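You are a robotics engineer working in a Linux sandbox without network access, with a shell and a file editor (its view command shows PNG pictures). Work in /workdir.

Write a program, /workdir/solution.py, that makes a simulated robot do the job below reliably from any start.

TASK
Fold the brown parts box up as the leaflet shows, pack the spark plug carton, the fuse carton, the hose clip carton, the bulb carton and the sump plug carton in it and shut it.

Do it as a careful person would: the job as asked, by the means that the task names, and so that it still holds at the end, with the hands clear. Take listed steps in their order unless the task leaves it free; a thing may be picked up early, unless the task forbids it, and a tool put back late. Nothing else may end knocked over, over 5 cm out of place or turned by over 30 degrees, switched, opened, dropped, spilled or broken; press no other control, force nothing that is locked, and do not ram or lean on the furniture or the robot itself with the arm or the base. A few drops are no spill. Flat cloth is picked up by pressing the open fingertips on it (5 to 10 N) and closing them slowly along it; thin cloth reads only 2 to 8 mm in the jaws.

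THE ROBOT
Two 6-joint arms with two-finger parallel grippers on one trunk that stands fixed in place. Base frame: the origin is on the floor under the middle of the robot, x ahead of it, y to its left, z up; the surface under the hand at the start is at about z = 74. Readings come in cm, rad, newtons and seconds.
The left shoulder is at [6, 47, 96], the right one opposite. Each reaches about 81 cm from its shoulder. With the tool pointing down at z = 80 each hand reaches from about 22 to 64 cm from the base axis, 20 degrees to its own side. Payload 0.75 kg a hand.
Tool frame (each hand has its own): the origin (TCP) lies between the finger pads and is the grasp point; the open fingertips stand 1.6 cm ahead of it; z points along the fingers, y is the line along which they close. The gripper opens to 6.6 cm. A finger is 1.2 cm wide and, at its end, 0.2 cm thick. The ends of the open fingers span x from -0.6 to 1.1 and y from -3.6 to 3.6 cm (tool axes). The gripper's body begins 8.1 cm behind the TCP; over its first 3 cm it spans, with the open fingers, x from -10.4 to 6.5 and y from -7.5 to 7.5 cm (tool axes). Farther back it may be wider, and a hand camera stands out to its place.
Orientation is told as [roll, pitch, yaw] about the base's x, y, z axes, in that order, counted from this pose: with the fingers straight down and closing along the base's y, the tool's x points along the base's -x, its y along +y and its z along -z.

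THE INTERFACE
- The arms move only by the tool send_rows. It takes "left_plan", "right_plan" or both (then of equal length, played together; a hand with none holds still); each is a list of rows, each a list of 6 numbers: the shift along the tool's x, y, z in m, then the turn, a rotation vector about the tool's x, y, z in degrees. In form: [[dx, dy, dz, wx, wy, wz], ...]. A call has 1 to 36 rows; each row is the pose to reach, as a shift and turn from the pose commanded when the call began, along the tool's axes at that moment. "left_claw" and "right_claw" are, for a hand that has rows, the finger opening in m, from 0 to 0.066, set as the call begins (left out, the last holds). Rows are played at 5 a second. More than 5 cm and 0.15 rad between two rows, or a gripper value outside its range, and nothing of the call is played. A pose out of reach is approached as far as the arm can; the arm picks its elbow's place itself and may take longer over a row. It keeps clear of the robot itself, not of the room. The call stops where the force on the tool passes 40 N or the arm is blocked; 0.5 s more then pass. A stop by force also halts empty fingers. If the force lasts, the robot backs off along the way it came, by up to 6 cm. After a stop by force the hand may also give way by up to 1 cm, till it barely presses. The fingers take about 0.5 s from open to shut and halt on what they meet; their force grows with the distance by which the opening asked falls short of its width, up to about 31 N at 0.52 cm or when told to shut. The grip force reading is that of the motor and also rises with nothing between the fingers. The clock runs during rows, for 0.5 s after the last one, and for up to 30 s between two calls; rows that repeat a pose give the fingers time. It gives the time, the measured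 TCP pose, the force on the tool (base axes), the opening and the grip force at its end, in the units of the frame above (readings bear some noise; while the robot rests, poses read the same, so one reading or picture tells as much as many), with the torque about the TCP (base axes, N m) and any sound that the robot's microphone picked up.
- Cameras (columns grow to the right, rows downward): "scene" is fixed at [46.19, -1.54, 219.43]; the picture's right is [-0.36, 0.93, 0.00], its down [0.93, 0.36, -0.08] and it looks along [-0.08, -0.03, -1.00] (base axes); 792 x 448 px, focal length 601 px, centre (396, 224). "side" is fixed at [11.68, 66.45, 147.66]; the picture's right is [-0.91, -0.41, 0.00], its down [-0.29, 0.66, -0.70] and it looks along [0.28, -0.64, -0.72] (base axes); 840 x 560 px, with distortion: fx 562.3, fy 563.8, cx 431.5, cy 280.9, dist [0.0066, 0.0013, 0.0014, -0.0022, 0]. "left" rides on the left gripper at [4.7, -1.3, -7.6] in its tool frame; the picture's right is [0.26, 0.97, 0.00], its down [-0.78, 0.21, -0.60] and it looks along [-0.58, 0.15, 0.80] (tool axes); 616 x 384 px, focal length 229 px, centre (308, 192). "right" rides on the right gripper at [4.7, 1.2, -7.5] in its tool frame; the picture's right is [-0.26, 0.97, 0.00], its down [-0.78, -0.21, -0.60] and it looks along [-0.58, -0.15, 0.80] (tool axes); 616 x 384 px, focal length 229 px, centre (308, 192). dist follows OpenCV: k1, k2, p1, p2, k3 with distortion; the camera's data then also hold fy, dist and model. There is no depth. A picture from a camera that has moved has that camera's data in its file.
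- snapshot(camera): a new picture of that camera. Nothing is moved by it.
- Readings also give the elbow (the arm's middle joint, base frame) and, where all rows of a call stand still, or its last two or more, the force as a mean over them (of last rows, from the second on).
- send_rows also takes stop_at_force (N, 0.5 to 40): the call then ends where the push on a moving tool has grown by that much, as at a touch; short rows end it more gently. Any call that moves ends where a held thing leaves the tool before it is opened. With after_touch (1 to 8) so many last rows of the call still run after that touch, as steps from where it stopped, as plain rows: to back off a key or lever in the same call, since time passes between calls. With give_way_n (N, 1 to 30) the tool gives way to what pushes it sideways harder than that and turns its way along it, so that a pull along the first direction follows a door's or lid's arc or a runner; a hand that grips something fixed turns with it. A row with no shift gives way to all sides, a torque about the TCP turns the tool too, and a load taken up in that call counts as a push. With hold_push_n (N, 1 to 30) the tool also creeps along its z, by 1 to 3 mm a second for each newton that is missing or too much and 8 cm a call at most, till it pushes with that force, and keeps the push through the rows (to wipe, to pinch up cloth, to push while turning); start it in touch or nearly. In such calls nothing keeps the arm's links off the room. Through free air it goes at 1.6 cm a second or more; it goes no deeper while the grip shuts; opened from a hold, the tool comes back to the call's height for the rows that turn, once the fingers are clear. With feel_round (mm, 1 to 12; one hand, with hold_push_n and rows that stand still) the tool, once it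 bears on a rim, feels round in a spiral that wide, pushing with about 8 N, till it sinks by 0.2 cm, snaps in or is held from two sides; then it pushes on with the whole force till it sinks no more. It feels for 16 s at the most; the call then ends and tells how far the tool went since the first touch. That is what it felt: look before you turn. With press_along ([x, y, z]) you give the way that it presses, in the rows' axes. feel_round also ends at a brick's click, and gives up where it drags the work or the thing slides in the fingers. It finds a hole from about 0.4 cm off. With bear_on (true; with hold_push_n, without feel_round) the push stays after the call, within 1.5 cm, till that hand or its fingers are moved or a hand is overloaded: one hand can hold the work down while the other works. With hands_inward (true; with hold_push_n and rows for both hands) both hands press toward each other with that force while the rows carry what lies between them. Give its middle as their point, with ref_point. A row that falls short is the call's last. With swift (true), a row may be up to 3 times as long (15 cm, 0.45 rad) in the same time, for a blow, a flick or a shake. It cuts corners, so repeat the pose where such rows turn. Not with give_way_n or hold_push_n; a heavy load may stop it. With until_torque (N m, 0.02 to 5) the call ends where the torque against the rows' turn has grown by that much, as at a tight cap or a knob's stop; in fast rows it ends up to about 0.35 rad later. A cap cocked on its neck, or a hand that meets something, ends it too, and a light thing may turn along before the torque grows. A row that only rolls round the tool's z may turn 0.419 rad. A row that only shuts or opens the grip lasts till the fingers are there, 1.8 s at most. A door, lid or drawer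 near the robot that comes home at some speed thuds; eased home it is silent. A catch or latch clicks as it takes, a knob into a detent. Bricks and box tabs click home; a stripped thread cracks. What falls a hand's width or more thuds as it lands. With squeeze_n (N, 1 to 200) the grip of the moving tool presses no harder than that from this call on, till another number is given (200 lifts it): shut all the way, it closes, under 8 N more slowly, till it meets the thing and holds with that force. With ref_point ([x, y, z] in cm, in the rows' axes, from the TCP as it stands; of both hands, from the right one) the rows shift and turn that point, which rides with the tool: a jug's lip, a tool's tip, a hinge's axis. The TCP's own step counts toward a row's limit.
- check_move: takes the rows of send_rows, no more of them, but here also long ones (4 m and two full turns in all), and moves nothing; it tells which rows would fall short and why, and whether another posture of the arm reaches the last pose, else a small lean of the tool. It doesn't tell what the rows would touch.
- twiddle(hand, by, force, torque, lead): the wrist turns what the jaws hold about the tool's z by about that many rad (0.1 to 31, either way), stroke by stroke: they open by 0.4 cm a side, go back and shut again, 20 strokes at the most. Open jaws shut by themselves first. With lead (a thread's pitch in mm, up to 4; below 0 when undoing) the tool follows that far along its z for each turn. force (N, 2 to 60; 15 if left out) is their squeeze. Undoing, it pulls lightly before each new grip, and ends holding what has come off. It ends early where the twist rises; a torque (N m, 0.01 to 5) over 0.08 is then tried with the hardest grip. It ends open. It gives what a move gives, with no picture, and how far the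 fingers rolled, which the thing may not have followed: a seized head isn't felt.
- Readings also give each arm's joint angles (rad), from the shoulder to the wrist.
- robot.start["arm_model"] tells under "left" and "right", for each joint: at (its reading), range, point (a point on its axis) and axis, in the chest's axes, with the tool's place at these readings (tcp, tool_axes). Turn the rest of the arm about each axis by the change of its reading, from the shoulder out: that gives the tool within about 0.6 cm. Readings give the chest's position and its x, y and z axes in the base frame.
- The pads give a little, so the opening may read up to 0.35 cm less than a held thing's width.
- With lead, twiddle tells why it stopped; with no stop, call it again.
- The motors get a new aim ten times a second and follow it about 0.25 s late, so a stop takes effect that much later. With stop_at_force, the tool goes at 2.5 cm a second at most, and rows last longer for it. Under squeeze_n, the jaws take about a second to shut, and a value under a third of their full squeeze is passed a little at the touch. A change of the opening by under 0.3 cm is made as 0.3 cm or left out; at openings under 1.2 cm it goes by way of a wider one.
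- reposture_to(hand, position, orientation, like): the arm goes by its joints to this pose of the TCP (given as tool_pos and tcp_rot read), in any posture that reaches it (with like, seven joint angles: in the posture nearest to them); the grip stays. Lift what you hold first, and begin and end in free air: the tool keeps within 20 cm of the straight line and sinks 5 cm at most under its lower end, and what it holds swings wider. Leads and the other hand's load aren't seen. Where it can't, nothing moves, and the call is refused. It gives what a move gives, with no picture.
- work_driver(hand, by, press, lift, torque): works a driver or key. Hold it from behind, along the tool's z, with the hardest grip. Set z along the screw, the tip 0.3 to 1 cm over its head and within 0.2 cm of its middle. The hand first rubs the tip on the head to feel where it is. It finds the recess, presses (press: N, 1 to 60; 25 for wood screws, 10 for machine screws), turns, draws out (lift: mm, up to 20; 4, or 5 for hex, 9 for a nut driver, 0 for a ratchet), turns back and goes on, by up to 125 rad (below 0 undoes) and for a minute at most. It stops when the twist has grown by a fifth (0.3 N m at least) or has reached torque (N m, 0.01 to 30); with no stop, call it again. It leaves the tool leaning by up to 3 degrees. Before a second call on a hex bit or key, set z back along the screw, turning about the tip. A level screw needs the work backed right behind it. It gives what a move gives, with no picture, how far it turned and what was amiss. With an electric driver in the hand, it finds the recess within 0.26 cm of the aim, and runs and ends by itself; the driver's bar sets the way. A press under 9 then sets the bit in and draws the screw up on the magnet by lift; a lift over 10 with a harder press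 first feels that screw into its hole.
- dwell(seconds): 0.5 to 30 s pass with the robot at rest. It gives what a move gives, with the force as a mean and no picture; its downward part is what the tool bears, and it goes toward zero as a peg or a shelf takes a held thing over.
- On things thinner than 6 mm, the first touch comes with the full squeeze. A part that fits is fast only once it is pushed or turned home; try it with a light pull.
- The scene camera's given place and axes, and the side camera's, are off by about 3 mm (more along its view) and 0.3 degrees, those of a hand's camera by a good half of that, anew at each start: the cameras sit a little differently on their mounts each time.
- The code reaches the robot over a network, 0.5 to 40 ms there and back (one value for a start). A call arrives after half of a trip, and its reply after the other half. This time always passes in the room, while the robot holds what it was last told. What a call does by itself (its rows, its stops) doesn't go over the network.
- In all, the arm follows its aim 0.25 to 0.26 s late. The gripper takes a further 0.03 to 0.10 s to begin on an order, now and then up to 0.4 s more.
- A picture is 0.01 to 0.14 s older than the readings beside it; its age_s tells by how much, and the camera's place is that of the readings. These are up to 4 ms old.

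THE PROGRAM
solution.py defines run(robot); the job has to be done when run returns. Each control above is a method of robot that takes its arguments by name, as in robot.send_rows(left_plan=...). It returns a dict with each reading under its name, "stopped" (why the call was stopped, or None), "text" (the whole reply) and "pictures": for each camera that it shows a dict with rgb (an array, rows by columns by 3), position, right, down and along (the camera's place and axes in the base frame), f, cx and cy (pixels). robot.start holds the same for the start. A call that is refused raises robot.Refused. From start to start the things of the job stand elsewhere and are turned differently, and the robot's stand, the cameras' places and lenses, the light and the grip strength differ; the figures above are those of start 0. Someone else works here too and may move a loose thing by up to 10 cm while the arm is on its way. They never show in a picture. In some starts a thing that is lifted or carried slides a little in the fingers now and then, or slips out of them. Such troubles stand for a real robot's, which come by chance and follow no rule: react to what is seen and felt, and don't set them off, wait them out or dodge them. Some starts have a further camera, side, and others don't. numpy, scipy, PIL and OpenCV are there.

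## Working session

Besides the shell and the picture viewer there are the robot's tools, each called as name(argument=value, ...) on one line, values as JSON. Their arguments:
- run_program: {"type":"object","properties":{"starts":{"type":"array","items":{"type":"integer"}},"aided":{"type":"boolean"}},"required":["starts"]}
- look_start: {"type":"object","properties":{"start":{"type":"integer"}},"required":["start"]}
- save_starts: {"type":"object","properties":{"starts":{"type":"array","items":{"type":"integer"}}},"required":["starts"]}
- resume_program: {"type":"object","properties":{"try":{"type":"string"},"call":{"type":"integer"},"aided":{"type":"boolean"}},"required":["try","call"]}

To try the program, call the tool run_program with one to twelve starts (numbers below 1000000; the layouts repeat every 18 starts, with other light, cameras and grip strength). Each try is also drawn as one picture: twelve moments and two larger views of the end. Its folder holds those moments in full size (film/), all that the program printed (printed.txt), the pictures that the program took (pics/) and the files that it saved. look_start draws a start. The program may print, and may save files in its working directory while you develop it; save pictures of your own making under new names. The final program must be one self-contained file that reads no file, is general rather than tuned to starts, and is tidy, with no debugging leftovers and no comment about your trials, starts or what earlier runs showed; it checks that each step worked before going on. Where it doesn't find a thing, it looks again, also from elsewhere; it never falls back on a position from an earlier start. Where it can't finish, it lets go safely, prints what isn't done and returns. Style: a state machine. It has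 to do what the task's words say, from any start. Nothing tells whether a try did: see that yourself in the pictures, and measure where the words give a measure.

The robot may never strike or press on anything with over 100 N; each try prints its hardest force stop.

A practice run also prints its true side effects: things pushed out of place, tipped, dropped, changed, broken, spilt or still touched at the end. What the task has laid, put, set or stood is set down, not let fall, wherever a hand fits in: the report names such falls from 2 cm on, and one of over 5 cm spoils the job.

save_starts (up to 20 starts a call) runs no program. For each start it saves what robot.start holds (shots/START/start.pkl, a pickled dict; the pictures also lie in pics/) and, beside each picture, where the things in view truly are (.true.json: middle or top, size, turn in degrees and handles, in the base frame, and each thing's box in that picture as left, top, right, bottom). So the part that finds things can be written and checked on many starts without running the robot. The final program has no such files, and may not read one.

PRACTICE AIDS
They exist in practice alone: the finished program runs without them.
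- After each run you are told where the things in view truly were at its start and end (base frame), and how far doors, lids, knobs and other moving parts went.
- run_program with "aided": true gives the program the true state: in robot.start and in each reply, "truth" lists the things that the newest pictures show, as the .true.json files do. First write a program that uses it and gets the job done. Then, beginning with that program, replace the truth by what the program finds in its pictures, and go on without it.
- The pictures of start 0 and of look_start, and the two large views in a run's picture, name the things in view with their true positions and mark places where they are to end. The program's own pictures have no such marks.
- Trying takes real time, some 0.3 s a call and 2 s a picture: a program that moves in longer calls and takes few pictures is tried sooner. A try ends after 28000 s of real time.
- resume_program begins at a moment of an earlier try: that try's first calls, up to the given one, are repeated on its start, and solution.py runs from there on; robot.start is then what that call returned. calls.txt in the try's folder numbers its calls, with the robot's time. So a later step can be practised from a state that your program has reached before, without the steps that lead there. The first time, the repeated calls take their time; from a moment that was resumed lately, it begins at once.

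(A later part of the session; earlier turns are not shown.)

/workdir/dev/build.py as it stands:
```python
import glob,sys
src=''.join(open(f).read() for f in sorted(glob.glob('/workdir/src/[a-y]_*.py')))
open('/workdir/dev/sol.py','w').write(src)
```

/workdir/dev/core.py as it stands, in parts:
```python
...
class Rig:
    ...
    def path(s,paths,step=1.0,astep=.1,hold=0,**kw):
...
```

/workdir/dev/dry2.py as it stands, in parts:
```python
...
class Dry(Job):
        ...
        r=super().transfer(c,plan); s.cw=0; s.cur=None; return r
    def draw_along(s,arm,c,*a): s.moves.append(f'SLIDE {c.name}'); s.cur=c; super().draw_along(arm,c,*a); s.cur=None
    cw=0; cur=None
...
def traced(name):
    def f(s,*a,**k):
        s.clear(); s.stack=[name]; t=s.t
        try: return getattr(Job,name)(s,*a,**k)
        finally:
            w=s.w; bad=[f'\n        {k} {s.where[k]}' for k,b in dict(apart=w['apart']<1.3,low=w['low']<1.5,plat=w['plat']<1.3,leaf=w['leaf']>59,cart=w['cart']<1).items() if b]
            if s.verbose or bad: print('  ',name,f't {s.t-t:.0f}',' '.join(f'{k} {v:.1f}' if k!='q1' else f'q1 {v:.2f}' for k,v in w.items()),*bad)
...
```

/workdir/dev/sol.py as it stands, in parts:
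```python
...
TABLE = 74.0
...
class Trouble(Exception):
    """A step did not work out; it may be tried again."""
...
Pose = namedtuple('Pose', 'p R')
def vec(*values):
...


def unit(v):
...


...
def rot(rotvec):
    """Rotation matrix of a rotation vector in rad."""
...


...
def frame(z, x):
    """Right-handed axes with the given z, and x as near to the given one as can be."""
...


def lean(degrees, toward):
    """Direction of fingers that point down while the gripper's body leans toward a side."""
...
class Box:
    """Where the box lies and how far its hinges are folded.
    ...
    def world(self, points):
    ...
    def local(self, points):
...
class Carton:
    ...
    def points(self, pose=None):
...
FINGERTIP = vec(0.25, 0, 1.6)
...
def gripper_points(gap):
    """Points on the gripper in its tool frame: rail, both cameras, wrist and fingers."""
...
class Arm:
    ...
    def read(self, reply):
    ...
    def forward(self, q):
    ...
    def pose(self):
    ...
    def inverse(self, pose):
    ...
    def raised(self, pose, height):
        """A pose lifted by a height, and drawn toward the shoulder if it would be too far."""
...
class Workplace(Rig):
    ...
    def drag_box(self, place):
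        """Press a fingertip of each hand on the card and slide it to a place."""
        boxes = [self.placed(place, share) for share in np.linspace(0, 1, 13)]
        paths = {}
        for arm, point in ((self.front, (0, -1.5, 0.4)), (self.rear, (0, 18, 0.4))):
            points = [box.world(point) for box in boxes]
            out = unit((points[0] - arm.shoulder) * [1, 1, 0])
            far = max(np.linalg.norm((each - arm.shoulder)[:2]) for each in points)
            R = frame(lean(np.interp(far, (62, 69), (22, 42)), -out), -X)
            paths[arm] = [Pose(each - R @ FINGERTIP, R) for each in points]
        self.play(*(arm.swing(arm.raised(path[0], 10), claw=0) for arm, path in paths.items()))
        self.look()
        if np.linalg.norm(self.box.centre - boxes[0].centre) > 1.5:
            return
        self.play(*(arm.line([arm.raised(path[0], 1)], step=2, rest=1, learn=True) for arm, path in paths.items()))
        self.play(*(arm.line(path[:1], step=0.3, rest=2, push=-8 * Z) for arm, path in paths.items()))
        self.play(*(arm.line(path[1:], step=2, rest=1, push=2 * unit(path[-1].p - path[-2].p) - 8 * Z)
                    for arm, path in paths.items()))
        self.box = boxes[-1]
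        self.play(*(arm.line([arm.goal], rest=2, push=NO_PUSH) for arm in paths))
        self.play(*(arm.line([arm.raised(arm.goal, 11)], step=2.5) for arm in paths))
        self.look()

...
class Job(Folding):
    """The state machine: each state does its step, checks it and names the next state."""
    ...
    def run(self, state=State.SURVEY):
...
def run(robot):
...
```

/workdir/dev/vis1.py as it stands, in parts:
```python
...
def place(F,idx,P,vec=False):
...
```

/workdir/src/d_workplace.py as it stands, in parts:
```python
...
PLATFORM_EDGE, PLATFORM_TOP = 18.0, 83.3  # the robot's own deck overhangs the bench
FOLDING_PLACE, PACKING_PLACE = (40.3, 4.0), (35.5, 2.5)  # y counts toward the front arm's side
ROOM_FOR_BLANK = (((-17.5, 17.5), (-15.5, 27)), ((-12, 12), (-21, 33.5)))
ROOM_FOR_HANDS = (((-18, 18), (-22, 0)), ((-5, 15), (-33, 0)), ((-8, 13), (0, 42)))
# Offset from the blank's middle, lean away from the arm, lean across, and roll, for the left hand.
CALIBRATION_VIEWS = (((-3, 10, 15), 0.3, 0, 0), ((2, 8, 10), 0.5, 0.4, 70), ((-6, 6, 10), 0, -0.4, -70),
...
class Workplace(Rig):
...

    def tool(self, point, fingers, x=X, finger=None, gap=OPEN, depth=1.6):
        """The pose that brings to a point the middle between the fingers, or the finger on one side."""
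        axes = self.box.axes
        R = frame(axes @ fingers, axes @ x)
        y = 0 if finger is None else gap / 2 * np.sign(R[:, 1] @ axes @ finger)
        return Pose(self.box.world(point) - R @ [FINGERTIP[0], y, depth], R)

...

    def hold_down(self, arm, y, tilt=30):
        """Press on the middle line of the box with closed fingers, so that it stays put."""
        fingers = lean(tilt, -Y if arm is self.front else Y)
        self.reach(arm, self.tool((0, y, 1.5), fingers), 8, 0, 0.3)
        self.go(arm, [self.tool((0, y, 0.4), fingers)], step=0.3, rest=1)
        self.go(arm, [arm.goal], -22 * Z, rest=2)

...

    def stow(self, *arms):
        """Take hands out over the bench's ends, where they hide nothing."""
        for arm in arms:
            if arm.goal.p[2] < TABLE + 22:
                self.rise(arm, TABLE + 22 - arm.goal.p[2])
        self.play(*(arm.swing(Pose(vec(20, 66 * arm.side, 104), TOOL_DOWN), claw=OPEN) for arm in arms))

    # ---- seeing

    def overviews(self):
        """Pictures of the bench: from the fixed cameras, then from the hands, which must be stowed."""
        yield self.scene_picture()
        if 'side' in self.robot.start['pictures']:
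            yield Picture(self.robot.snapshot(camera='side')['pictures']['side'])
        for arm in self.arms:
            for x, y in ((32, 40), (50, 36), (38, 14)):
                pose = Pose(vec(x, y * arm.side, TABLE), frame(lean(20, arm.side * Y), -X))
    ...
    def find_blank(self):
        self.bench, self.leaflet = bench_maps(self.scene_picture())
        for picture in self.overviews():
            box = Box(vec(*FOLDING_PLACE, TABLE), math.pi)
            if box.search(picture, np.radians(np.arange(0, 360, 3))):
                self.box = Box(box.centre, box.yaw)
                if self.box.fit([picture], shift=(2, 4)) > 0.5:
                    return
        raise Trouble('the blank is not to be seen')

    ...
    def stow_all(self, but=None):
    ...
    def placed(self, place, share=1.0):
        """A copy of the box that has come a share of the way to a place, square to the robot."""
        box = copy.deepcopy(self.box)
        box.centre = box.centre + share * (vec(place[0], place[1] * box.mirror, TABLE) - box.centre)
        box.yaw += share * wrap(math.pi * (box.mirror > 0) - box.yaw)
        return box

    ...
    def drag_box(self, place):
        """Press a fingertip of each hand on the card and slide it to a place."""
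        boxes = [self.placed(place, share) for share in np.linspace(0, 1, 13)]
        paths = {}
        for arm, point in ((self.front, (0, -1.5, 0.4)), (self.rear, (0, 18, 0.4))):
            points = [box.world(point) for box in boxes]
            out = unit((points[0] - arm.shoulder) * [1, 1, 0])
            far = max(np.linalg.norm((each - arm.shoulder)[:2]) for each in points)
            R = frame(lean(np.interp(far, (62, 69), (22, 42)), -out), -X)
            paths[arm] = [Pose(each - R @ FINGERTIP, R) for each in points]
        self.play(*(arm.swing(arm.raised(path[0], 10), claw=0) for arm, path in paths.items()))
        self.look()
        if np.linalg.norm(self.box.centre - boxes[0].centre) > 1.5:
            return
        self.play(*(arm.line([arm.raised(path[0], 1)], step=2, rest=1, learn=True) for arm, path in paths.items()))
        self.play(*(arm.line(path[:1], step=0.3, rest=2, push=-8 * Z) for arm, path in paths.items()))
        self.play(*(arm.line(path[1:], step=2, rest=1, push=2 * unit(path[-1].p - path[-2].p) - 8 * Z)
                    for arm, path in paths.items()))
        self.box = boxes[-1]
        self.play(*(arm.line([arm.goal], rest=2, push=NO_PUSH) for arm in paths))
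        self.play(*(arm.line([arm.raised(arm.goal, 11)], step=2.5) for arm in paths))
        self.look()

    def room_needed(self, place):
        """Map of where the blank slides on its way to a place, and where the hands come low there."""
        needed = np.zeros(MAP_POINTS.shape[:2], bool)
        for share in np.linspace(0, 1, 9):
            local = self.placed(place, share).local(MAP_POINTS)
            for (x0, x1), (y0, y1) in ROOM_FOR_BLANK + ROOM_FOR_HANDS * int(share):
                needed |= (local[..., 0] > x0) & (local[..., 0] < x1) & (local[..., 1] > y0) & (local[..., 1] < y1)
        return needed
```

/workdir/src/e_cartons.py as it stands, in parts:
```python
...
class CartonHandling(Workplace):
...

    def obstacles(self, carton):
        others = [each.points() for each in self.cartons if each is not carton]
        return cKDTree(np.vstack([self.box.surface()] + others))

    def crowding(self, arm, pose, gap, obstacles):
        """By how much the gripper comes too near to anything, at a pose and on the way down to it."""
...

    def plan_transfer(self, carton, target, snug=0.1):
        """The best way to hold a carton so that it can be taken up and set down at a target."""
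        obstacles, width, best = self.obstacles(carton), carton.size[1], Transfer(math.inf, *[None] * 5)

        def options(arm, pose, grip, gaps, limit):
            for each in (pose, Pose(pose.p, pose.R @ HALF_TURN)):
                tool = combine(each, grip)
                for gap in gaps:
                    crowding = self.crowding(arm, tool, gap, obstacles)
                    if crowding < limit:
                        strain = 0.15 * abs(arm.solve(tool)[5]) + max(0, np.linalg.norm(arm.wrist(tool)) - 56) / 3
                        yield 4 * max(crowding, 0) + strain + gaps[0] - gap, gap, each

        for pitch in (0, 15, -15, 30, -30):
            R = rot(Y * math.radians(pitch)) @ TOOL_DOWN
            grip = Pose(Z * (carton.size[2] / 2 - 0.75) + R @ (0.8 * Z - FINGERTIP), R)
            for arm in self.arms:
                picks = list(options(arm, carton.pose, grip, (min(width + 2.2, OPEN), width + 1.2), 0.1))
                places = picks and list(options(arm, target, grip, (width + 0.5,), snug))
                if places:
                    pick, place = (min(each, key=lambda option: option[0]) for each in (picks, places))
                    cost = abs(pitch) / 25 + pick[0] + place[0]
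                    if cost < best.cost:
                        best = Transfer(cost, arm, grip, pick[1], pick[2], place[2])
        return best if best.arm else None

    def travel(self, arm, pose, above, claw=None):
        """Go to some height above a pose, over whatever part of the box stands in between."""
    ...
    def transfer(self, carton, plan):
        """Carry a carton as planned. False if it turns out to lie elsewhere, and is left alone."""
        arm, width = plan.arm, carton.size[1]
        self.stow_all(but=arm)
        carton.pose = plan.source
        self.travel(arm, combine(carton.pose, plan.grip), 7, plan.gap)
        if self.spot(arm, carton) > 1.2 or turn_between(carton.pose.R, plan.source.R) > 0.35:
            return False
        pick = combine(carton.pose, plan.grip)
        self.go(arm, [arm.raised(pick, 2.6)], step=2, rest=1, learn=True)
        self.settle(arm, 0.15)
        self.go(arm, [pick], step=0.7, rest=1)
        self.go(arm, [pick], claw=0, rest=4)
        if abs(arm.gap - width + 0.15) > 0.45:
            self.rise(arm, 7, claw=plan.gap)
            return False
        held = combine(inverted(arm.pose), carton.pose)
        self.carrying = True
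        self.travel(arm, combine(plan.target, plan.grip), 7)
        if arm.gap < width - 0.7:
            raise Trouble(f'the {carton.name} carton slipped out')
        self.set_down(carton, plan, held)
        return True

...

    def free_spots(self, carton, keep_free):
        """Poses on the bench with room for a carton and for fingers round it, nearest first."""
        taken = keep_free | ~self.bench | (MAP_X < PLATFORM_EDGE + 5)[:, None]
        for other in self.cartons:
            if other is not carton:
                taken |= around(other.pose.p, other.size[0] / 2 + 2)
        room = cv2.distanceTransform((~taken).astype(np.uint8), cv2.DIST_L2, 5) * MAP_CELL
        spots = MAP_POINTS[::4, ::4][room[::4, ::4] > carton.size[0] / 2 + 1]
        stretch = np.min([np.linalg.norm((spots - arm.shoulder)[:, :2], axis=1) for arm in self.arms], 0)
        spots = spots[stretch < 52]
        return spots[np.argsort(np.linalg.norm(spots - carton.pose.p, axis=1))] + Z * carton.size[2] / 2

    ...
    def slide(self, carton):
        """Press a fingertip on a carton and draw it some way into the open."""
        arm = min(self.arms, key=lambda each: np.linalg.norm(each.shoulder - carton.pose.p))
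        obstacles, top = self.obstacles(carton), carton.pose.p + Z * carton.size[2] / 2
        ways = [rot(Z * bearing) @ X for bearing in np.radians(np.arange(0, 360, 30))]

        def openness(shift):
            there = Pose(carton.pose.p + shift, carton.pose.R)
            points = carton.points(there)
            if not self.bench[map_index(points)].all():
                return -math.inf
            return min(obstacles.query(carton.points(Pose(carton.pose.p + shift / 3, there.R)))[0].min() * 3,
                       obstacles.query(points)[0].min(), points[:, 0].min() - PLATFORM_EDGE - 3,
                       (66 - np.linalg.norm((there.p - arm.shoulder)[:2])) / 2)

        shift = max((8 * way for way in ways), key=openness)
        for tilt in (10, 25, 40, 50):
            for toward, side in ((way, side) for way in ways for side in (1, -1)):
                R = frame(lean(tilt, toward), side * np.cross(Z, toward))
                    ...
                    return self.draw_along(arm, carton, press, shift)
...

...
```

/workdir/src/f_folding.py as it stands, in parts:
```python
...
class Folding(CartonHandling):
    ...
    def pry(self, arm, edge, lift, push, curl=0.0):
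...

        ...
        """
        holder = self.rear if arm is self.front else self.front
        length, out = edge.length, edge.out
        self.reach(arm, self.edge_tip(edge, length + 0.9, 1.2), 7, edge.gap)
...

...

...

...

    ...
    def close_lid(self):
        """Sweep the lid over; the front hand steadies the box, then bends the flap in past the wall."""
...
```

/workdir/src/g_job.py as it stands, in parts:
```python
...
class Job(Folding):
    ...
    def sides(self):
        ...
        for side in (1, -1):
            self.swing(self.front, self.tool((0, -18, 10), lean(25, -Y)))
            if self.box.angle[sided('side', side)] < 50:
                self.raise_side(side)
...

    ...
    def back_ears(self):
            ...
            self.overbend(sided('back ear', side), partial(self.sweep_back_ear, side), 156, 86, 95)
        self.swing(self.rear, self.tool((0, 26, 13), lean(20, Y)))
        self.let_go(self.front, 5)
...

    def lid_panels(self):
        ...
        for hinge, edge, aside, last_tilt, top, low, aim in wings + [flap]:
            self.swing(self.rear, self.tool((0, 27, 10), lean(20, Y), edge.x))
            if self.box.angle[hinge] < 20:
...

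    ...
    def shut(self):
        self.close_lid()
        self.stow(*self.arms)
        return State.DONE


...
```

View /workdir/dev/v.png

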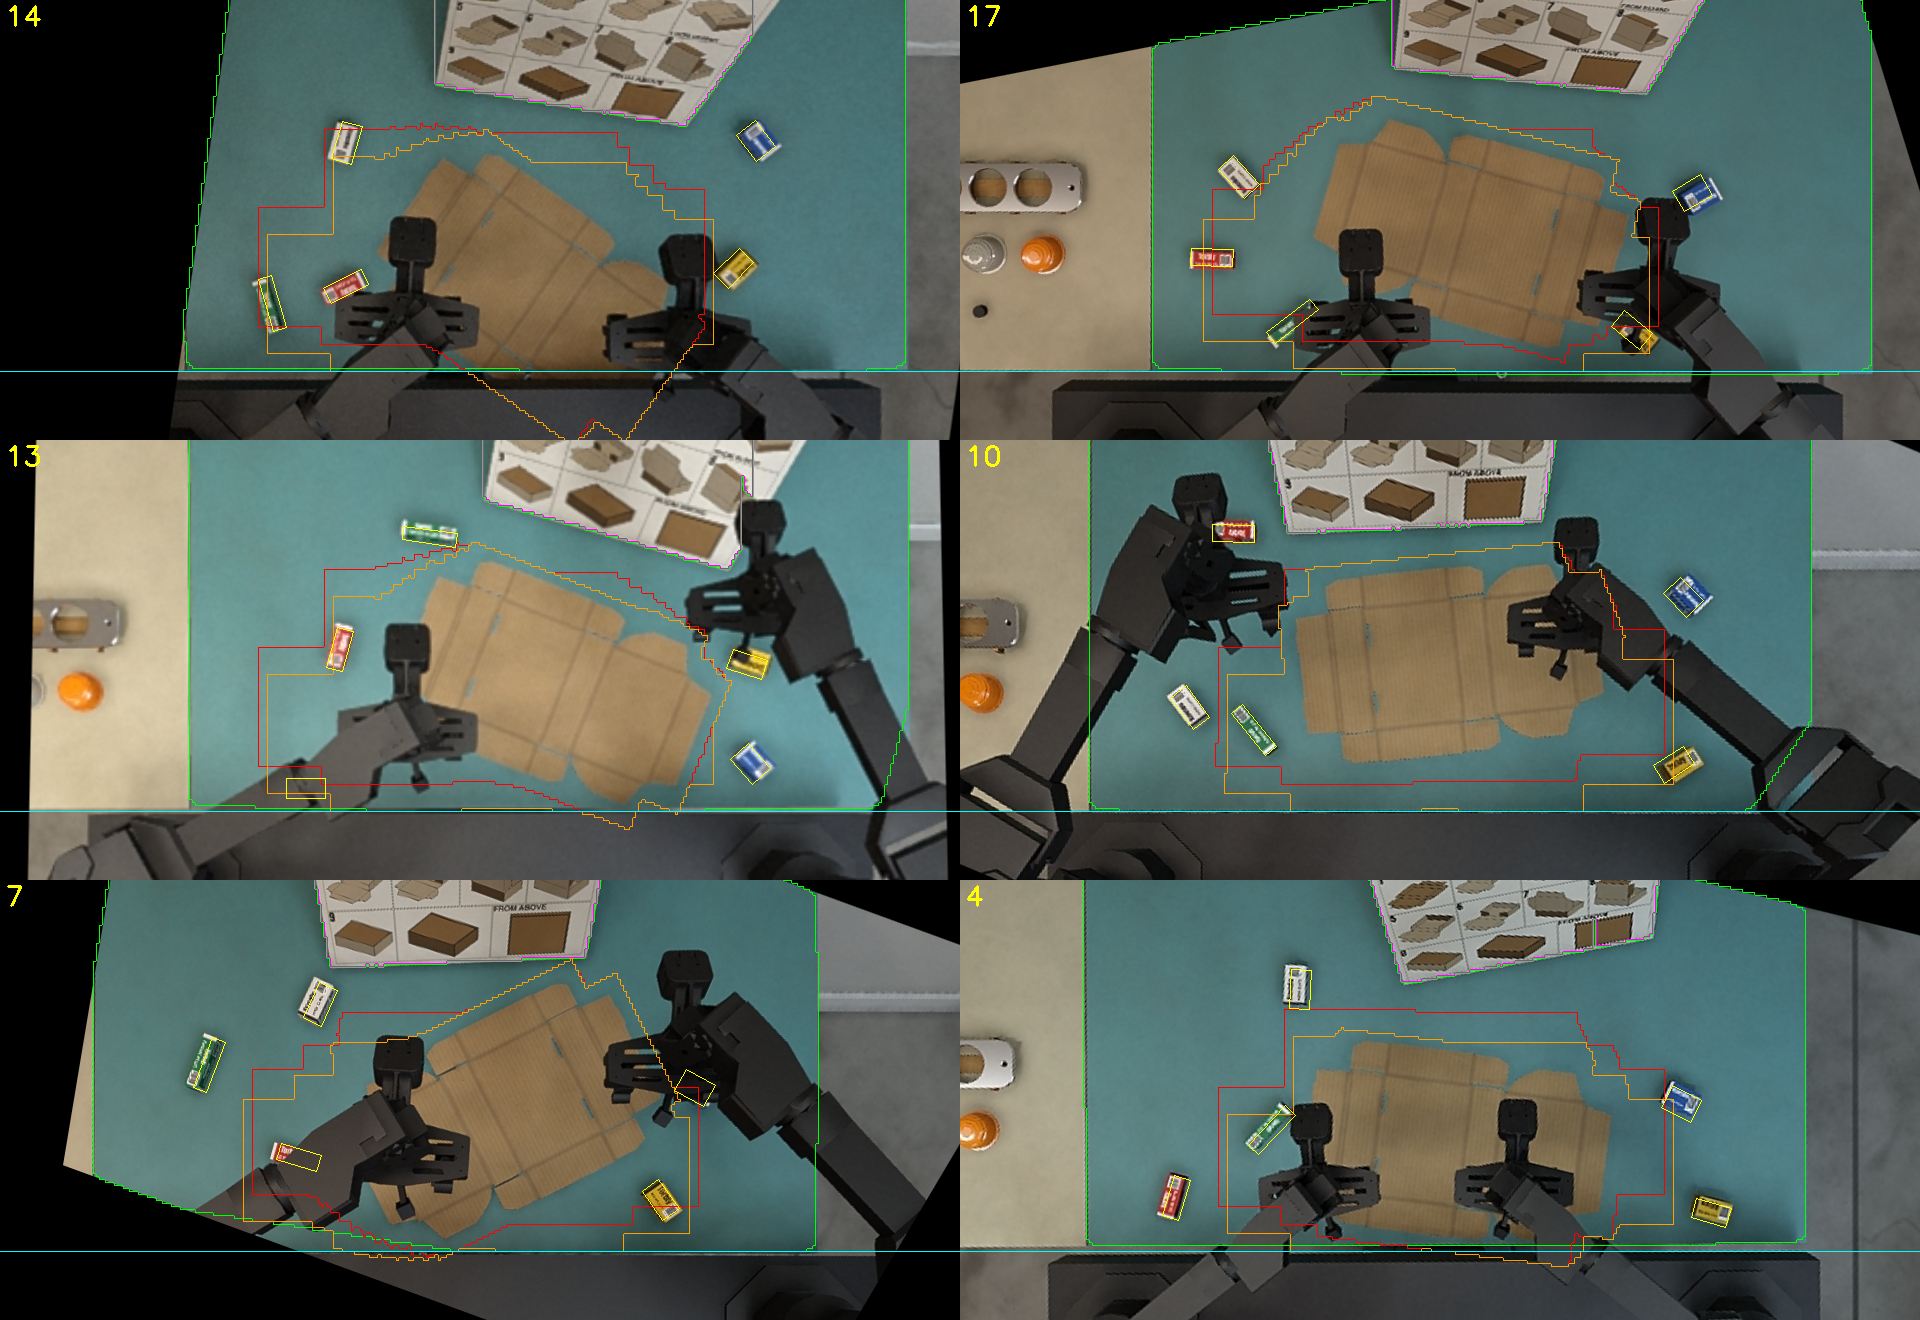

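```bash
cd /workdir/dev; cat > foot.py <<'EOF'
from dry2 import *
pts={}
class F(Dry):
    def play(s,*plans,**o):
        for p in plans:
            g=p.claw if p.claw is not None else p.arm.gap
            if s.cur is None and s.stack[0] not in('survey','pack'):
                for q in p.rows:
                    P=p.arm.forward(q); x=s.box.local(P.p+gripper_points(g)@P.R.T); pts.setdefault(s.stack[0],[]).append(x[x[:,2]<4.0])
        super().play(*plans,**o)
g=F(2); g.run()
for k,v in pts.items():
    v=np.vstack(v); v=v[(v[:,1]<-15)|(v[:,1]>27)|(abs(v[:,0])>16)]
    print(k)
    for y in np.arange(-36,44,3):
        m=v[(v[:,1]>=y)&(v[:,1]<y+3)]
        if len(m): print('   y',y,y+3,'x %.1f %.1f'%(m[:,0].min(),m[:,0].max()),'z %.1f'%m[:,2].min())
EOF
python foot.py
```

```text
   sides t 172 apart 0.3 low 3.4 plat 1.9 leaf 59.1 q1 0.96 cart 1.9 
        apart sides:1685 hold_down:891 reach:880 row 0/5 
        leaf sides:1689 raise_side:1365 row 3/5
   shut t 61 apart 1.1 low 4.9 plat 10.9 leaf 38.8 q1 0.81 cart 99.0 
        apart shut:1758 close_lid:1588 reach:879 row 20/21
The box is folded, packed and shut.
sides
   y -24 -21 x -15.6 15.6 z 3.9
   y -21 -18 x -16.6 16.6 z 2.0
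   y -18 -15 x -16.6 16.6 z 0.7
   y -15 -12 x -16.4 16.4 z 2.9
front_ears
front_wall
   y -33 -30 x 3.9 7.4 z 3.8
   y -30 -27 x 2.9 8.3 z 2.7
   y -27 -24 x 2.9 8.3 z 1.7
   y -24 -21 x -2.2 8.3 z 0.7
   y -21 -18 x -2.0 8.3 z -0.4
   y -18 -15 x -1.7 8.3 z 0.1
back_ears
lid_panels
   y 15 18 x -17.8 17.8 z 3.2
   y 18 21 x -17.8 17.8 z 1.3
   y 21 24 x -17.8 17.8 z 1.7
   y 27 30 x -1.3 1.3 z 0.8
   y 30 33 x -2.0 2.0 z -0.4
   y 33 36 x -2.0 2.0 z 1.7
back_wall
   y 27 30 x -2.0 2.0 z 0.2
   y 30 33 x -2.5 2.5 z 1.4
   y 33 36 x -2.5 2.5 z 2.9
   y 36 39 x -1.7 1.8 z 3.3
   y 39 42 x -1.7 1.8 z 3.3
shut
```

```bash
cd /workdir; python - <<'EOF'
import re
def sub(f,a,b,n=1):
    s=open('src/'+f).read(); assert s.count(a)>=1,(f,a); open('src/'+f,'w').write(s.replace(a,b) if n==0 else s.replace(a,b,n))
d='d_workplace.py'; e='e_cartons.py'; g='g_job.py'
sub(d,"""FOLDING_PLACE, PACKING_PLACE = (40.3, 4.0), (35.5, 2.5)  # y counts toward the front arm's side
ROOM_FOR_BLANK = (((-17.5, 17.5), (-15.5, 27)), ((-12, 12), (-21, 33.5)))
ROOM_FOR_HANDS = (((-18, 18), (-22, 0)), ((-5, 15), (-33, 0)), ((-8, 13), (0, 42)))
""","""# Where the box is worked on, with y toward the front arm's side, and where hands come low around it.
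Place = namedtuple('Place', 'x y room')
FOLDING_PLACE = Place(40.3, 4.0, (((-19, 19), (-24, 26)), ((-3.5, 10), (-34, 0)), ((-4.5, 4.5), (0, 38))))
PACKING_PLACE = Place(35.5, 2.5, (((-4.5, 4.5), (0, 43)),))
ROOM_FOR_BLANK = (((-17.5, 17.5), (-15.5, 27)), ((-12, 12), (-21, 33.5)))
""")
sub(d,"Box(vec(*FOLDING_PLACE, TABLE), math.pi)","Box(vec(FOLDING_PLACE.x, 0, TABLE), math.pi)")
sub(d,"vec(place[0], place[1] * box.mirror, TABLE)","vec(place.x, place.y * box.mirror, TABLE)")
sub(d,"ROOM_FOR_BLANK + ROOM_FOR_HANDS * int(share)","ROOM_FOR_BLANK + place.room * int(share)")
sub(d,"""        fingers = lean(tilt, -Y if arm is self.front else Y)
""","""        self.stand_by(self.other(arm))
        fingers = lean(tilt, -Y if arm is self.front else Y)
""")
sub(d,"""    def hold_down(self""","""    def stand_by(self, arm, x=X):
        \"\"\"Wait above the arm's own end of the flat blank.\"\"\"
        y = -18 if arm is self.front else 27
        self.swing(arm, self.tool((0, y, 11), lean(22, y * Y), x))

    def hold_down(self""")
sub(d,"""    def tool(self""","""    def other(self, arm):
        return self.arms[arm is self.arms[0]]

    def tool(self""")
sub('f_folding.py',"holder = self.rear if arm is self.front else self.front\n        length, out = edge.length, edge.out","holder, length, out = self.other(arm), edge.length, edge.out")
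# crowding moves to the workplace
s=open('src/'+e).read(); i=s.index('    def obstacles(self'); j=s.index('    def plan_transfer'); block=s[i:j]; open('src/'+e,'w').write(s[:i]+s[j:])
block=block.replace("def obstacles(self, carton):","def obstacles(self, but=None):").replace("if each is not carton]","if each is not but]")
block+='''    def pressing(self, arm, points, obstacles):
        """Poses in which the closed fingertips can press on each of some points in turn."""
        home = unit((arm.shoulder - points[0]) * [1, 1, 0])
        for tilt in (22, 32, 10, 42, 50):
            for swing in np.radians((0, 30, -30, 60, -60, 90, -90)):
                R = frame(lean(tilt, rot(Z * swing) @ home), -X)
                poses = [Pose(point - R @ FINGERTIP, R) for point in points]
                if all(self.crowding(arm, Pose(p + 0.3 * Z, R), 0, obstacles) < 0.1 and arm.inverse(Pose(p, R))[4] > 0.35
                       for p, _ in (poses[0], poses[len(poses) // 2], poses[-1])):
                    return poses
        raise Trouble(f'the {arm.name} hand cannot press at {np.round(points[0]).tolist()}')

'''
sub(d,"    # ---- seeing\n",block+"    # ---- seeing\n")
s=open('src/'+d).read(); i=s.index("        paths = {}\n"); j=s.index("        self.play(*(arm.swing(arm.raised(path[0], 10)")
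open('src/'+d,'w').write(s[:i]+"""        paths = {arm: self.pressing(arm, [box.world((0, y, 0.4)) for box in boxes], self.obstacles())
                 for arm, y in ((self.front, -2.5), (self.rear, 17))}
"""+s[j:])
s=open('src/'+e).read(); i=s.index("        for tilt in (10, 25, 40, 50):"); j=s.index("        self.stow_all(but=arm)\n        self.travel(arm, press")
open('src/'+e,'w').write(s[:i]+"        press = self.pressing(arm, [top, top + shift], obstacles)[0]\n"+s[j:])
sub(e,"""        stretch = np.min([np.linalg.norm((spots - arm.shoulder)[:, :2], axis=1) for arm in self.arms], 0)
        spots = spots[stretch < 52]
""","""        spots = spots[np.linalg.norm((spots - self.nearest_arm(carton).shoulder)[:, :2], axis=1) < 56]
""")
sub(e,"        arm = min(self.arms, key=lambda each: np.linalg.norm(each.shoulder - carton.pose.p))\n","        arm = self.nearest_arm(carton)\n")
sub(e,"    def free_spots(","    def nearest_arm(self, carton):\n        return self.arms[int(carton.pose.p[1] < 0)]\n\n    def free_spots(")
sub(g,"            self.swing(self.front, self.tool((0, -18, 10), lean(25, -Y)))\n","            self.stand_by(self.front)\n")
sub(g,"self.swing(self.rear, self.tool((0, 27, 10), lean(20, Y), edge.x))","self.stand_by(self.rear, edge.x)")
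sub(g,"self.swing(self.rear, self.tool((0, 26, 13), lean(20, Y)))","self.stand_by(self.rear)")
sub(g,"        self.close_lid()\n","        self.stow_all(but=self.front)\n        self.close_lid()\n")
EOF
cd dev; sed -i "s/def draw_along(s,arm,c,\*a): s.moves.append(f'SLIDE {c.name}'); s.cur=c; super().draw_along(arm,c,\*a); s.cur=None/def slide(s,c): s.moves.append(f'SLIDE {c.name}'); s.cur=c; super().slide(c); s.cur=None/; s/leaf=w\['leaf'\]>59,/leaf=w['leaf']>59.5 and name!='pack',/" dry2.py; python build.py
(python dry2.py 0 0 1 2 3 4 5 6 7 8 > a.txt 2>&1 &  python dry2.py 0 9 10 11 12 13 14 15 16 17 > b.txt 2>&1; wait); cat a.txt b.txt | grep -v "The box is" | cut -c1-260
```

```text
start 0
  t 926 calls 463 pics 102 cpu 19 ['spark plug:l:0.0', 'fuse:l:0.4', 'hose clip:l:0.1', 'bulb:r:0.5', 'spark plug:l:1.5', 'fuse:l:2.4', 'hose clip:l:1.0', 'bulb:r:1.3', 'sump plug:r:1.4']
start 1
   sides t 241 apart 3.6 low 3.4 plat 1.9 leaf 60.4 q1 0.96 cart 1.5 
        leaf ring_box_to:1266 clear_room:1261 set_aside:1219 transfer:1175 set_down:1190 row 0/4
  t 927 calls 463 pics 102 cpu 18 ['fuse:l:0.7', 'hose clip:l:0.3', 'bulb:r:0.4', 'sump plug:r:0.4', 'spark plug:l:1.9', 'fuse:l:2.3', 'hose clip:l:1.1', 'bulb:r:1.3', 'sump plug:r:1.5']
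start 2
  t 863 calls 418 pics 96 cpu 16 ['sump plug:r:0.2', 'spark plug:l:1.6', 'fuse:l:2.3', 'hose clip:l:1.0', 'bulb:r:1.3', 'sump plug:r:1.4']
start 3
  t 937 calls 463 pics 102 cpu 15 ['spark plug:l:0.4', 'fuse:l:0.4', 'hose clip:l:0.4', 'bulb:r:0.4', 'spark plug:l:1.7', 'fuse:l:2.4', 'hose clip:l:1.2', 'bulb:r:1.3', 'sump plug:r:1.4']
start 4
   sides t 192 apart 3.6 low 3.4 plat 1.9 leaf 61.7 q1 0.98 cart 2.9 
        leaf sides:1695 bring_box_to:1266 clear_room:1261 set_aside:1219 transfer:1165 row 3/5
   pack t 150 apart 24.0 low 9.2 plat 1.2 leaf 62.4 q1 1.10 cart 3.2 
        plat pack:1765 pack_carton:1282 set_aside:1220 slide:1245 row 3/4
  t 883 calls 441 pics 100 cpu 13 ['spark plug:l:0.1', 'hose clip:l:0.7', 'spark plug:l:1.6', 'fuse:l:2.2', 'hose clip:l:0.9', 'SLIDE bulb', 'bulb:r:1.3', 'sump plug:r:1.5']
start 5
  t 901 calls 448 pics 100 cpu 14 ['spark plug:l:0.1', 'fuse:l:0.3', 'sump plug:r:0.3', 'spark plug:l:1.6', 'fuse:l:2.4', 'hose clip:l:2.1', 'bulb:r:1.3', 'sump plug:r:1.5']
start 6
   sides t 217 apart 3.6 low 3.4 plat 1.9 leaf 61.6 q1 0.96 cart 4.3 
        leaf ring_box_to:1266 clear_room:1261 set_aside:1219 transfer:1175 set_down:1190 row 0/4
  t 904 calls 446 pics 100 cpu 16 ['spark plug:l:0.7', 'fuse:l:0.4', 'hose clip:l:0.4', 'spark plug:l:1.6', 'fuse:l:2.4', 'hose clip:l:1.1', 'bulb:r:1.1', 'sump plug:r:1.7']
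start 7
   back_wall t 63 apart 0.4 low 3.3 plat 7.2 leaf 41.0 q1 0.92 cart 5.1 
        apart back_wall:1752 bring_box_to:1269 drag_box:1062 row 2/6
  t 902 calls 447 pics 100 cpu 16 ['fuse:l:0.4', 'bulb:r:0.1', 'sump plug:r:0.2', 'spark plug:l:4.6', 'fuse:l:3.0', 'hose clip:l:1.4', 'bulb:r:1.1', 'sump plug:r:1.5']
start 8
  t 881 calls 433 pics 98 cpu 11 ['hose clip:l:0.2', 'sump plug:r:0.3', 'spark plug:l:1.6', 'fuse:l:2.2', 'hose clip:l:1.0', 'bulb:r:1.2', 'sump plug:r:1.5']
start 9
  t 881 calls 433 pics 98 cpu 17 ['hose clip:l:0.1', 'bulb:r:0.4', 'spark plug:l:1.5', 'fuse:l:2.4', 'hose clip:l:1.0', 'bulb:r:1.3', 'sump plug:r:2.8']
start 10
  t 852 calls 416 pics 96 cpu 15 ['spark plug:l:0.3', 'spark plug:l:1.6', 'fuse:l:4.0', 'hose clip:l:1.1', 'bulb:r:2.6', 'sump plug:r:1.4']
start 11
   sides t 247 apart 3.6 low 3.4 plat 1.9 leaf 60.8 q1 0.96 cart 4.4 
        leaf sides:1695 bring_box_to:1266 clear_room:1261 set_aside:1219 transfer:1165 row 3/5
  t 959 calls 480 pics 104 cpu 16 ['spark plug:l:0.4', 'fuse:l:0.6', 'hose clip:l:0.4', 'sump plug:r:0.1', 'bulb:r:0.3', 'spark plug:l:1.7', 'fuse:l:2.2', 'hose clip:l:1.2', 'bulb:r:1.2', 'sump plug:r:1.4']
start 12
   sides t 226 apart 3.6 low 3.4 plat 1.9 leaf 61.6 q1 1.04 cart 3.1 
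        leaf ring_box_to:1266 clear_room:1261 set_aside:1219 transfer:1175 set_down:1190 row 0/4
  t 941 calls 465 pics 102 cpu 16 ['fuse:l:0.4', 'hose clip:l:0.9', 'bulb:r:0.4', 'sump plug:r:0.1', 'spark plug:l:1.6', 'fuse:l:2.4', 'hose clip:l:1.2', 'bulb:r:1.3', 'sump plug:r:1.4']
start 13
   sides t 208 apart 3.6 low 3.4 plat 0.9 leaf 59.1 q1 0.97 cart 4.5 
        plat sides:1695 bring_box_to:1266 clear_room:1261 set_aside:1220 slide:1245 row 3/4
  t 901 calls 451 pics 102 cpu 17 ['fuse:l:0.0', 'SLIDE hose clip', 'hose clip:l:0.3', 'SLIDE spark plug', 'spark plug:l:4.8', 'fuse:l:2.2', 'hose clip:l:1.1', 'bulb:r:1.3', 'sump plug:r:1.4']
start 14
   sides t 214 apart 3.6 low 3.4 plat 1.9 leaf 62.5 q1 0.99 cart 3.3 
        leaf ring_box_to:1266 clear_room:1261 set_aside:1219 transfer:1175 set_down:1188 row 5/8
  t 925 calls 463 pics 102 cpu 13 ['spark plug:l:0.2', 'fuse:l:0.2', 'hose clip:l:0.1', 'bulb:r:0.3', 'spark plug:l:1.6', 'fuse:l:2.3', 'hose clip:l:0.9', 'bulb:r:1.2', 'sump plug:r:1.4']
start 15
  t 915 calls 448 pics 100 cpu 14 ['spark plug:l:0.4', 'fuse:l:0.4', 'bulb:r:0.4', 'spark plug:l:1.7', 'fuse:l:2.2', 'hose clip:l:1.1', 'bulb:r:1.1', 'sump plug:r:1.4']
start 16
  t 935 calls 465 pics 102 cpu 15 ['spark plug:l:0.3', 'fuse:l:1.3', 'sump plug:r:0.1', 'bulb:r:0.2', 'spark plug:l:1.6', 'fuse:l:2.4', 'hose clip:l:1.2', 'bulb:r:1.2', 'sump plug:r:1.4']
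start 17
  t 914 calls 447 pics 100 cpu 17 ['spark plug:l:0.1', 'fuse:l:0.4', 'hose clip:l:0.3', 'spark plug:l:4.5', 'fuse:l:3.0', 'hose clip:l:1.1', 'bulb:r:2.1', 'sump plug:r:1.5']
```

```bash
cd /workdir; cat > dev/ed.py <<'EOF'
import glob
def _f(k): return glob.glob(f'/workdir/src/{k}_*.py')[0]
def sub(k,a,b,n=1):
    s=open(_f(k)).read(); assert s.count(a)>=1,(k,a); assert n==0 or s.count(a)==1,('many',k,a); open(_f(k),'w').write(s.replace(a,b))
def cut(k,a,b,new):
    """replace from the start of a up to the start of b"""
    s=open(_f(k)).read(); i=s.index(a); j=s.index(b,i) if b else len(s); open(_f(k),'w').write(s[:i]+new+s[j:]); return s[i:j]
EOF
cd dev; python - <<'EOF'
from ed import *
sub('d',"        self.play(*(arm.swing(arm.raised(path[0], 10), claw=0) for arm, path in paths.items()))\n","        for arm, path in paths.items():\n            self.swing(arm, arm.raised(path[0], 10), claw=0)\n")
EOF
python build.py
cat > ../solution.py <<'EOF'
import sys; sys.path.insert(0,'/workdir/dev')
from devjob import *
@practice
def run(g):
    Job.TRIES=1
    g.run()
EOF
```

```text
(no output)
```

run_program(starts=[2,7], aided=true)

```text
start 2: the program ran to its end; ended at 151 s after 94 calls; force stops 0; side effects: none; picture: runs/052_start2/film.png
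truly, at the start (base frame, cm): brown parts box middle [41.0, 2.0, 74.1], turned 172.0 degrees; spark plug carton middle [27.0, 41.8, 75.1], turned 19.0 degrees; brown parts box inside top [40.9, 1.8, 74.3], turned 172.0 degrees; fuse carton middle [42.8, 44.6, 75.0], turned 35.0 degrees; hose clip carton middle [54.2, 31.7, 75.2], turned 151.0 degrees; bulb carton middle [44.2, -41.0, 75.1], turned -85.0 degrees; sump plug carton middle [33.6, -35.9, 75.1], turned 161.0 degrees; brown parts box back wall middle [39.5, -8.0, 74.1], turned to -0.0 degrees (shut 90.0, open 0.0); brown parts box right back ear middle [26.9, -6.1, 74.1], turned to 0.0 degrees (shut 90.0, open 0.0); brown parts box right side middle [28.3, 3.8, 74.1], turned to 0.0 degrees (shut 90.0, open 0.0); brown parts box lid middle [38.2, -17.5, 74.1], turned to -0.0 degrees (shut 90.0, open 0.0); brown parts box right lid wing middle [26.5, -16.1, 74.1], turned to 0.0 degrees (shut 90.0, open 0.0); brown parts box inner wall middle [43.3, 17.8, 74.1], turned to -0.0 degrees (shut 90.0, open 0.0); brown parts box right front ear middle [29.7, 13.7, 74.1], turned to -0.0 degrees (shut 90.0, open 0.0); brown parts box wall top middle [42.9, 14.9, 74.1], turned to -0.0 degrees (shut 90.0, open 0.0); brown parts box left back ear middle [52.2, -9.8, 74.1], turned to 0.0 degrees (shut 90.0, open 0.0)
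truly, at the end (base frame, cm): brown parts box middle [41.2, 3.9, 74.1], turned 177.0 degrees; spark plug carton middle [27.0, 41.8, 75.1], turned 19.0 degrees; brown parts box inside top [41.2, 3.7, 74.3], turned 177.0 degrees; fuse carton middle [42.8, 44.6, 75.0], turned 35.0 degrees; hose clip carton middle [54.2, 31.7, 75.2], turned 151.0 degrees; bulb carton middle [44.2, -41.0, 75.1], turned -85.0 degrees; sump plug carton middle [33.6, -35.9, 75.1], turned 161.0 degrees; amber lens middle [37.8, 76.2, 75.9], turned -90.0 degrees; clear lens middle [37.8, 85.9, 75.9], turned -90.0 degrees; chrome bezel middle [48.8, 84.6, 76.0], turned -90.0 degrees; red lens middle [37.8, 95.6, 75.9], turned -90.0 degrees
truly, parts that move: brown parts box back wall turns from 90 (shut) to 0 (open) degrees: -0 at the start, -0 to -0 on the way, 0 at the end; brown parts box right back ear turns from 90 (shut) to 0 (open) degrees: 0 at the start, 0 to 0 on the way, 0 at the end; brown parts box right side turns from 90 (shut) to 0 (open) degrees: 0 at the start, 0 to 0 on the way, 0 at the end; brown parts box lid turns from 90 (shut) to 0 (open) degrees: -0 at the start, -0 to -0 on the way, -0 at the end; brown parts box right lid wing turns from 90 (shut) to 0 (open) degrees: 0 at the start, 0 to 0.1 on the way, 0.1 at the end; brown parts box inner wall turns from 90 (shut) to 0 (open) degrees: -0 at the start, -0 to -0 on the way, -0 at the end; brown parts box right front ear turns from 90 (shut) to 0 (open) degrees: -0 at the start, -0 to -0 on the way, -0 at the end; brown parts box wall top turns from 90 (shut) to 0 (open) degrees: -0 at the start, -0 to -0 on the way, -0 at the end

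start 7: the program ran to its end; ended at 202 s after 132 calls; force stops 0; side effects: none; picture: runs/052_start7/film.png
truly, at the start (base frame, cm): brown parts box middle [44.1, -9.6, 74.1], turned 27.0 degrees; spark plug carton middle [49.1, 45.0, 75.1], turned 159.0 degrees; brown parts box inside top [44.0, -9.5, 74.3], turned 27.0 degrees; fuse carton middle [33.7, 30.1, 75.0], turned -106.0 degrees; hose clip carton middle [59.2, 26.5, 75.2], turned -25.0 degrees; bulb carton middle [26.6, -30.2, 75.1], turned -145.0 degrees; sump plug carton middle [45.2, -35.9, 75.1], turned 61.0 degrees; brown parts box left front ear middle [37.2, -24.4, 74.1], turned to -0.0 degrees (shut 90.0, open 0.0); brown parts box left side middle [32.7, -15.5, 74.1], turned to 0.0 degrees (shut 90.0, open 0.0); brown parts box front wall middle [48.6, -18.6, 74.1], turned to -0.0 degrees (shut 90.0, open 0.0); brown parts box wall top middle [50.0, -21.3, 74.1], turned to -0.0 degrees (shut 90.0, open 0.0); brown parts box inner wall middle [51.3, -23.9, 74.1], turned to -0.0 degrees (shut 90.0, open 0.0); brown parts box left back ear middle [28.1, -6.5, 74.1], turned to 0.0 degrees (shut 90.0, open 0.0); brown parts box lid flap middle [31.0, 16.0, 74.1], turned to 0.0 degrees (shut 90.0, open 0.0); brown parts box left lid wing middle [24.6, 2.8, 74.1], turned to 0.0 degrees (shut 90.0, open 0.0); brown parts box lid middle [35.2, 7.9, 74.1], turned to 0.0 degrees (shut 90.0, open 0.0)
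truly, at the end (base frame, cm): brown parts box middle [41.0, -3.9, 74.2], turned 3.0 degrees; spark plug carton middle [49.1, 45.0, 75.1], turned 159.0 degrees; brown parts box inside top [41.0, -3.7, 74.3], turned 3.0 degrees; fuse carton middle [27.6, 44.3, 75.0], turned -102.0 degrees; hose clip carton middle [59.2, 26.5, 75.2], turned -25.0 degrees; bulb carton middle [26.6, -30.2, 75.1], turned -145.0 degrees; sump plug carton middle [48.0, -35.5, 75.1], turned 63.0 degrees
truly, parts that move: brown parts box left front ear turns from 90 (shut) to 0 (open) degrees: -0 at the start, -0 to -0 on the way, 0 at the end; brown parts box left side turns from 90 (shut) to 0 (open) degrees: 0 at the start, 0 to 0.2 on the way, 0.2 at the end; brown parts box front wall turns from 90 (shut) to 0 (open) degrees: -0 at the start, -0 to 0.1 on the way, 0 at the end; brown parts box wall top turns from 90 (shut) to 0 (open) degrees: -0 at the start, -0 to -0 on the way, 0 at the end; brown parts box inner wall turns from 90 (shut) to 0 (open) degrees: -0 at the start, -0 to -0 on the way, -0 at the end; brown parts box left back ear turns from 90 (shut) to 0 (open) degrees: 0 at the start, 0 to 0.2 on the way, 0.2 at the end; brown parts box lid flap turns from 90 (shut) to 0 (open) degrees: 0 at the start, 0 to 0.3 on the way, 0.3 at the end; brown parts box left lid wing turns from 90 (shut) to 0 (open) degrees: 0 at the start, 0 to 0.3 on the way, 0.3 at the end
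```

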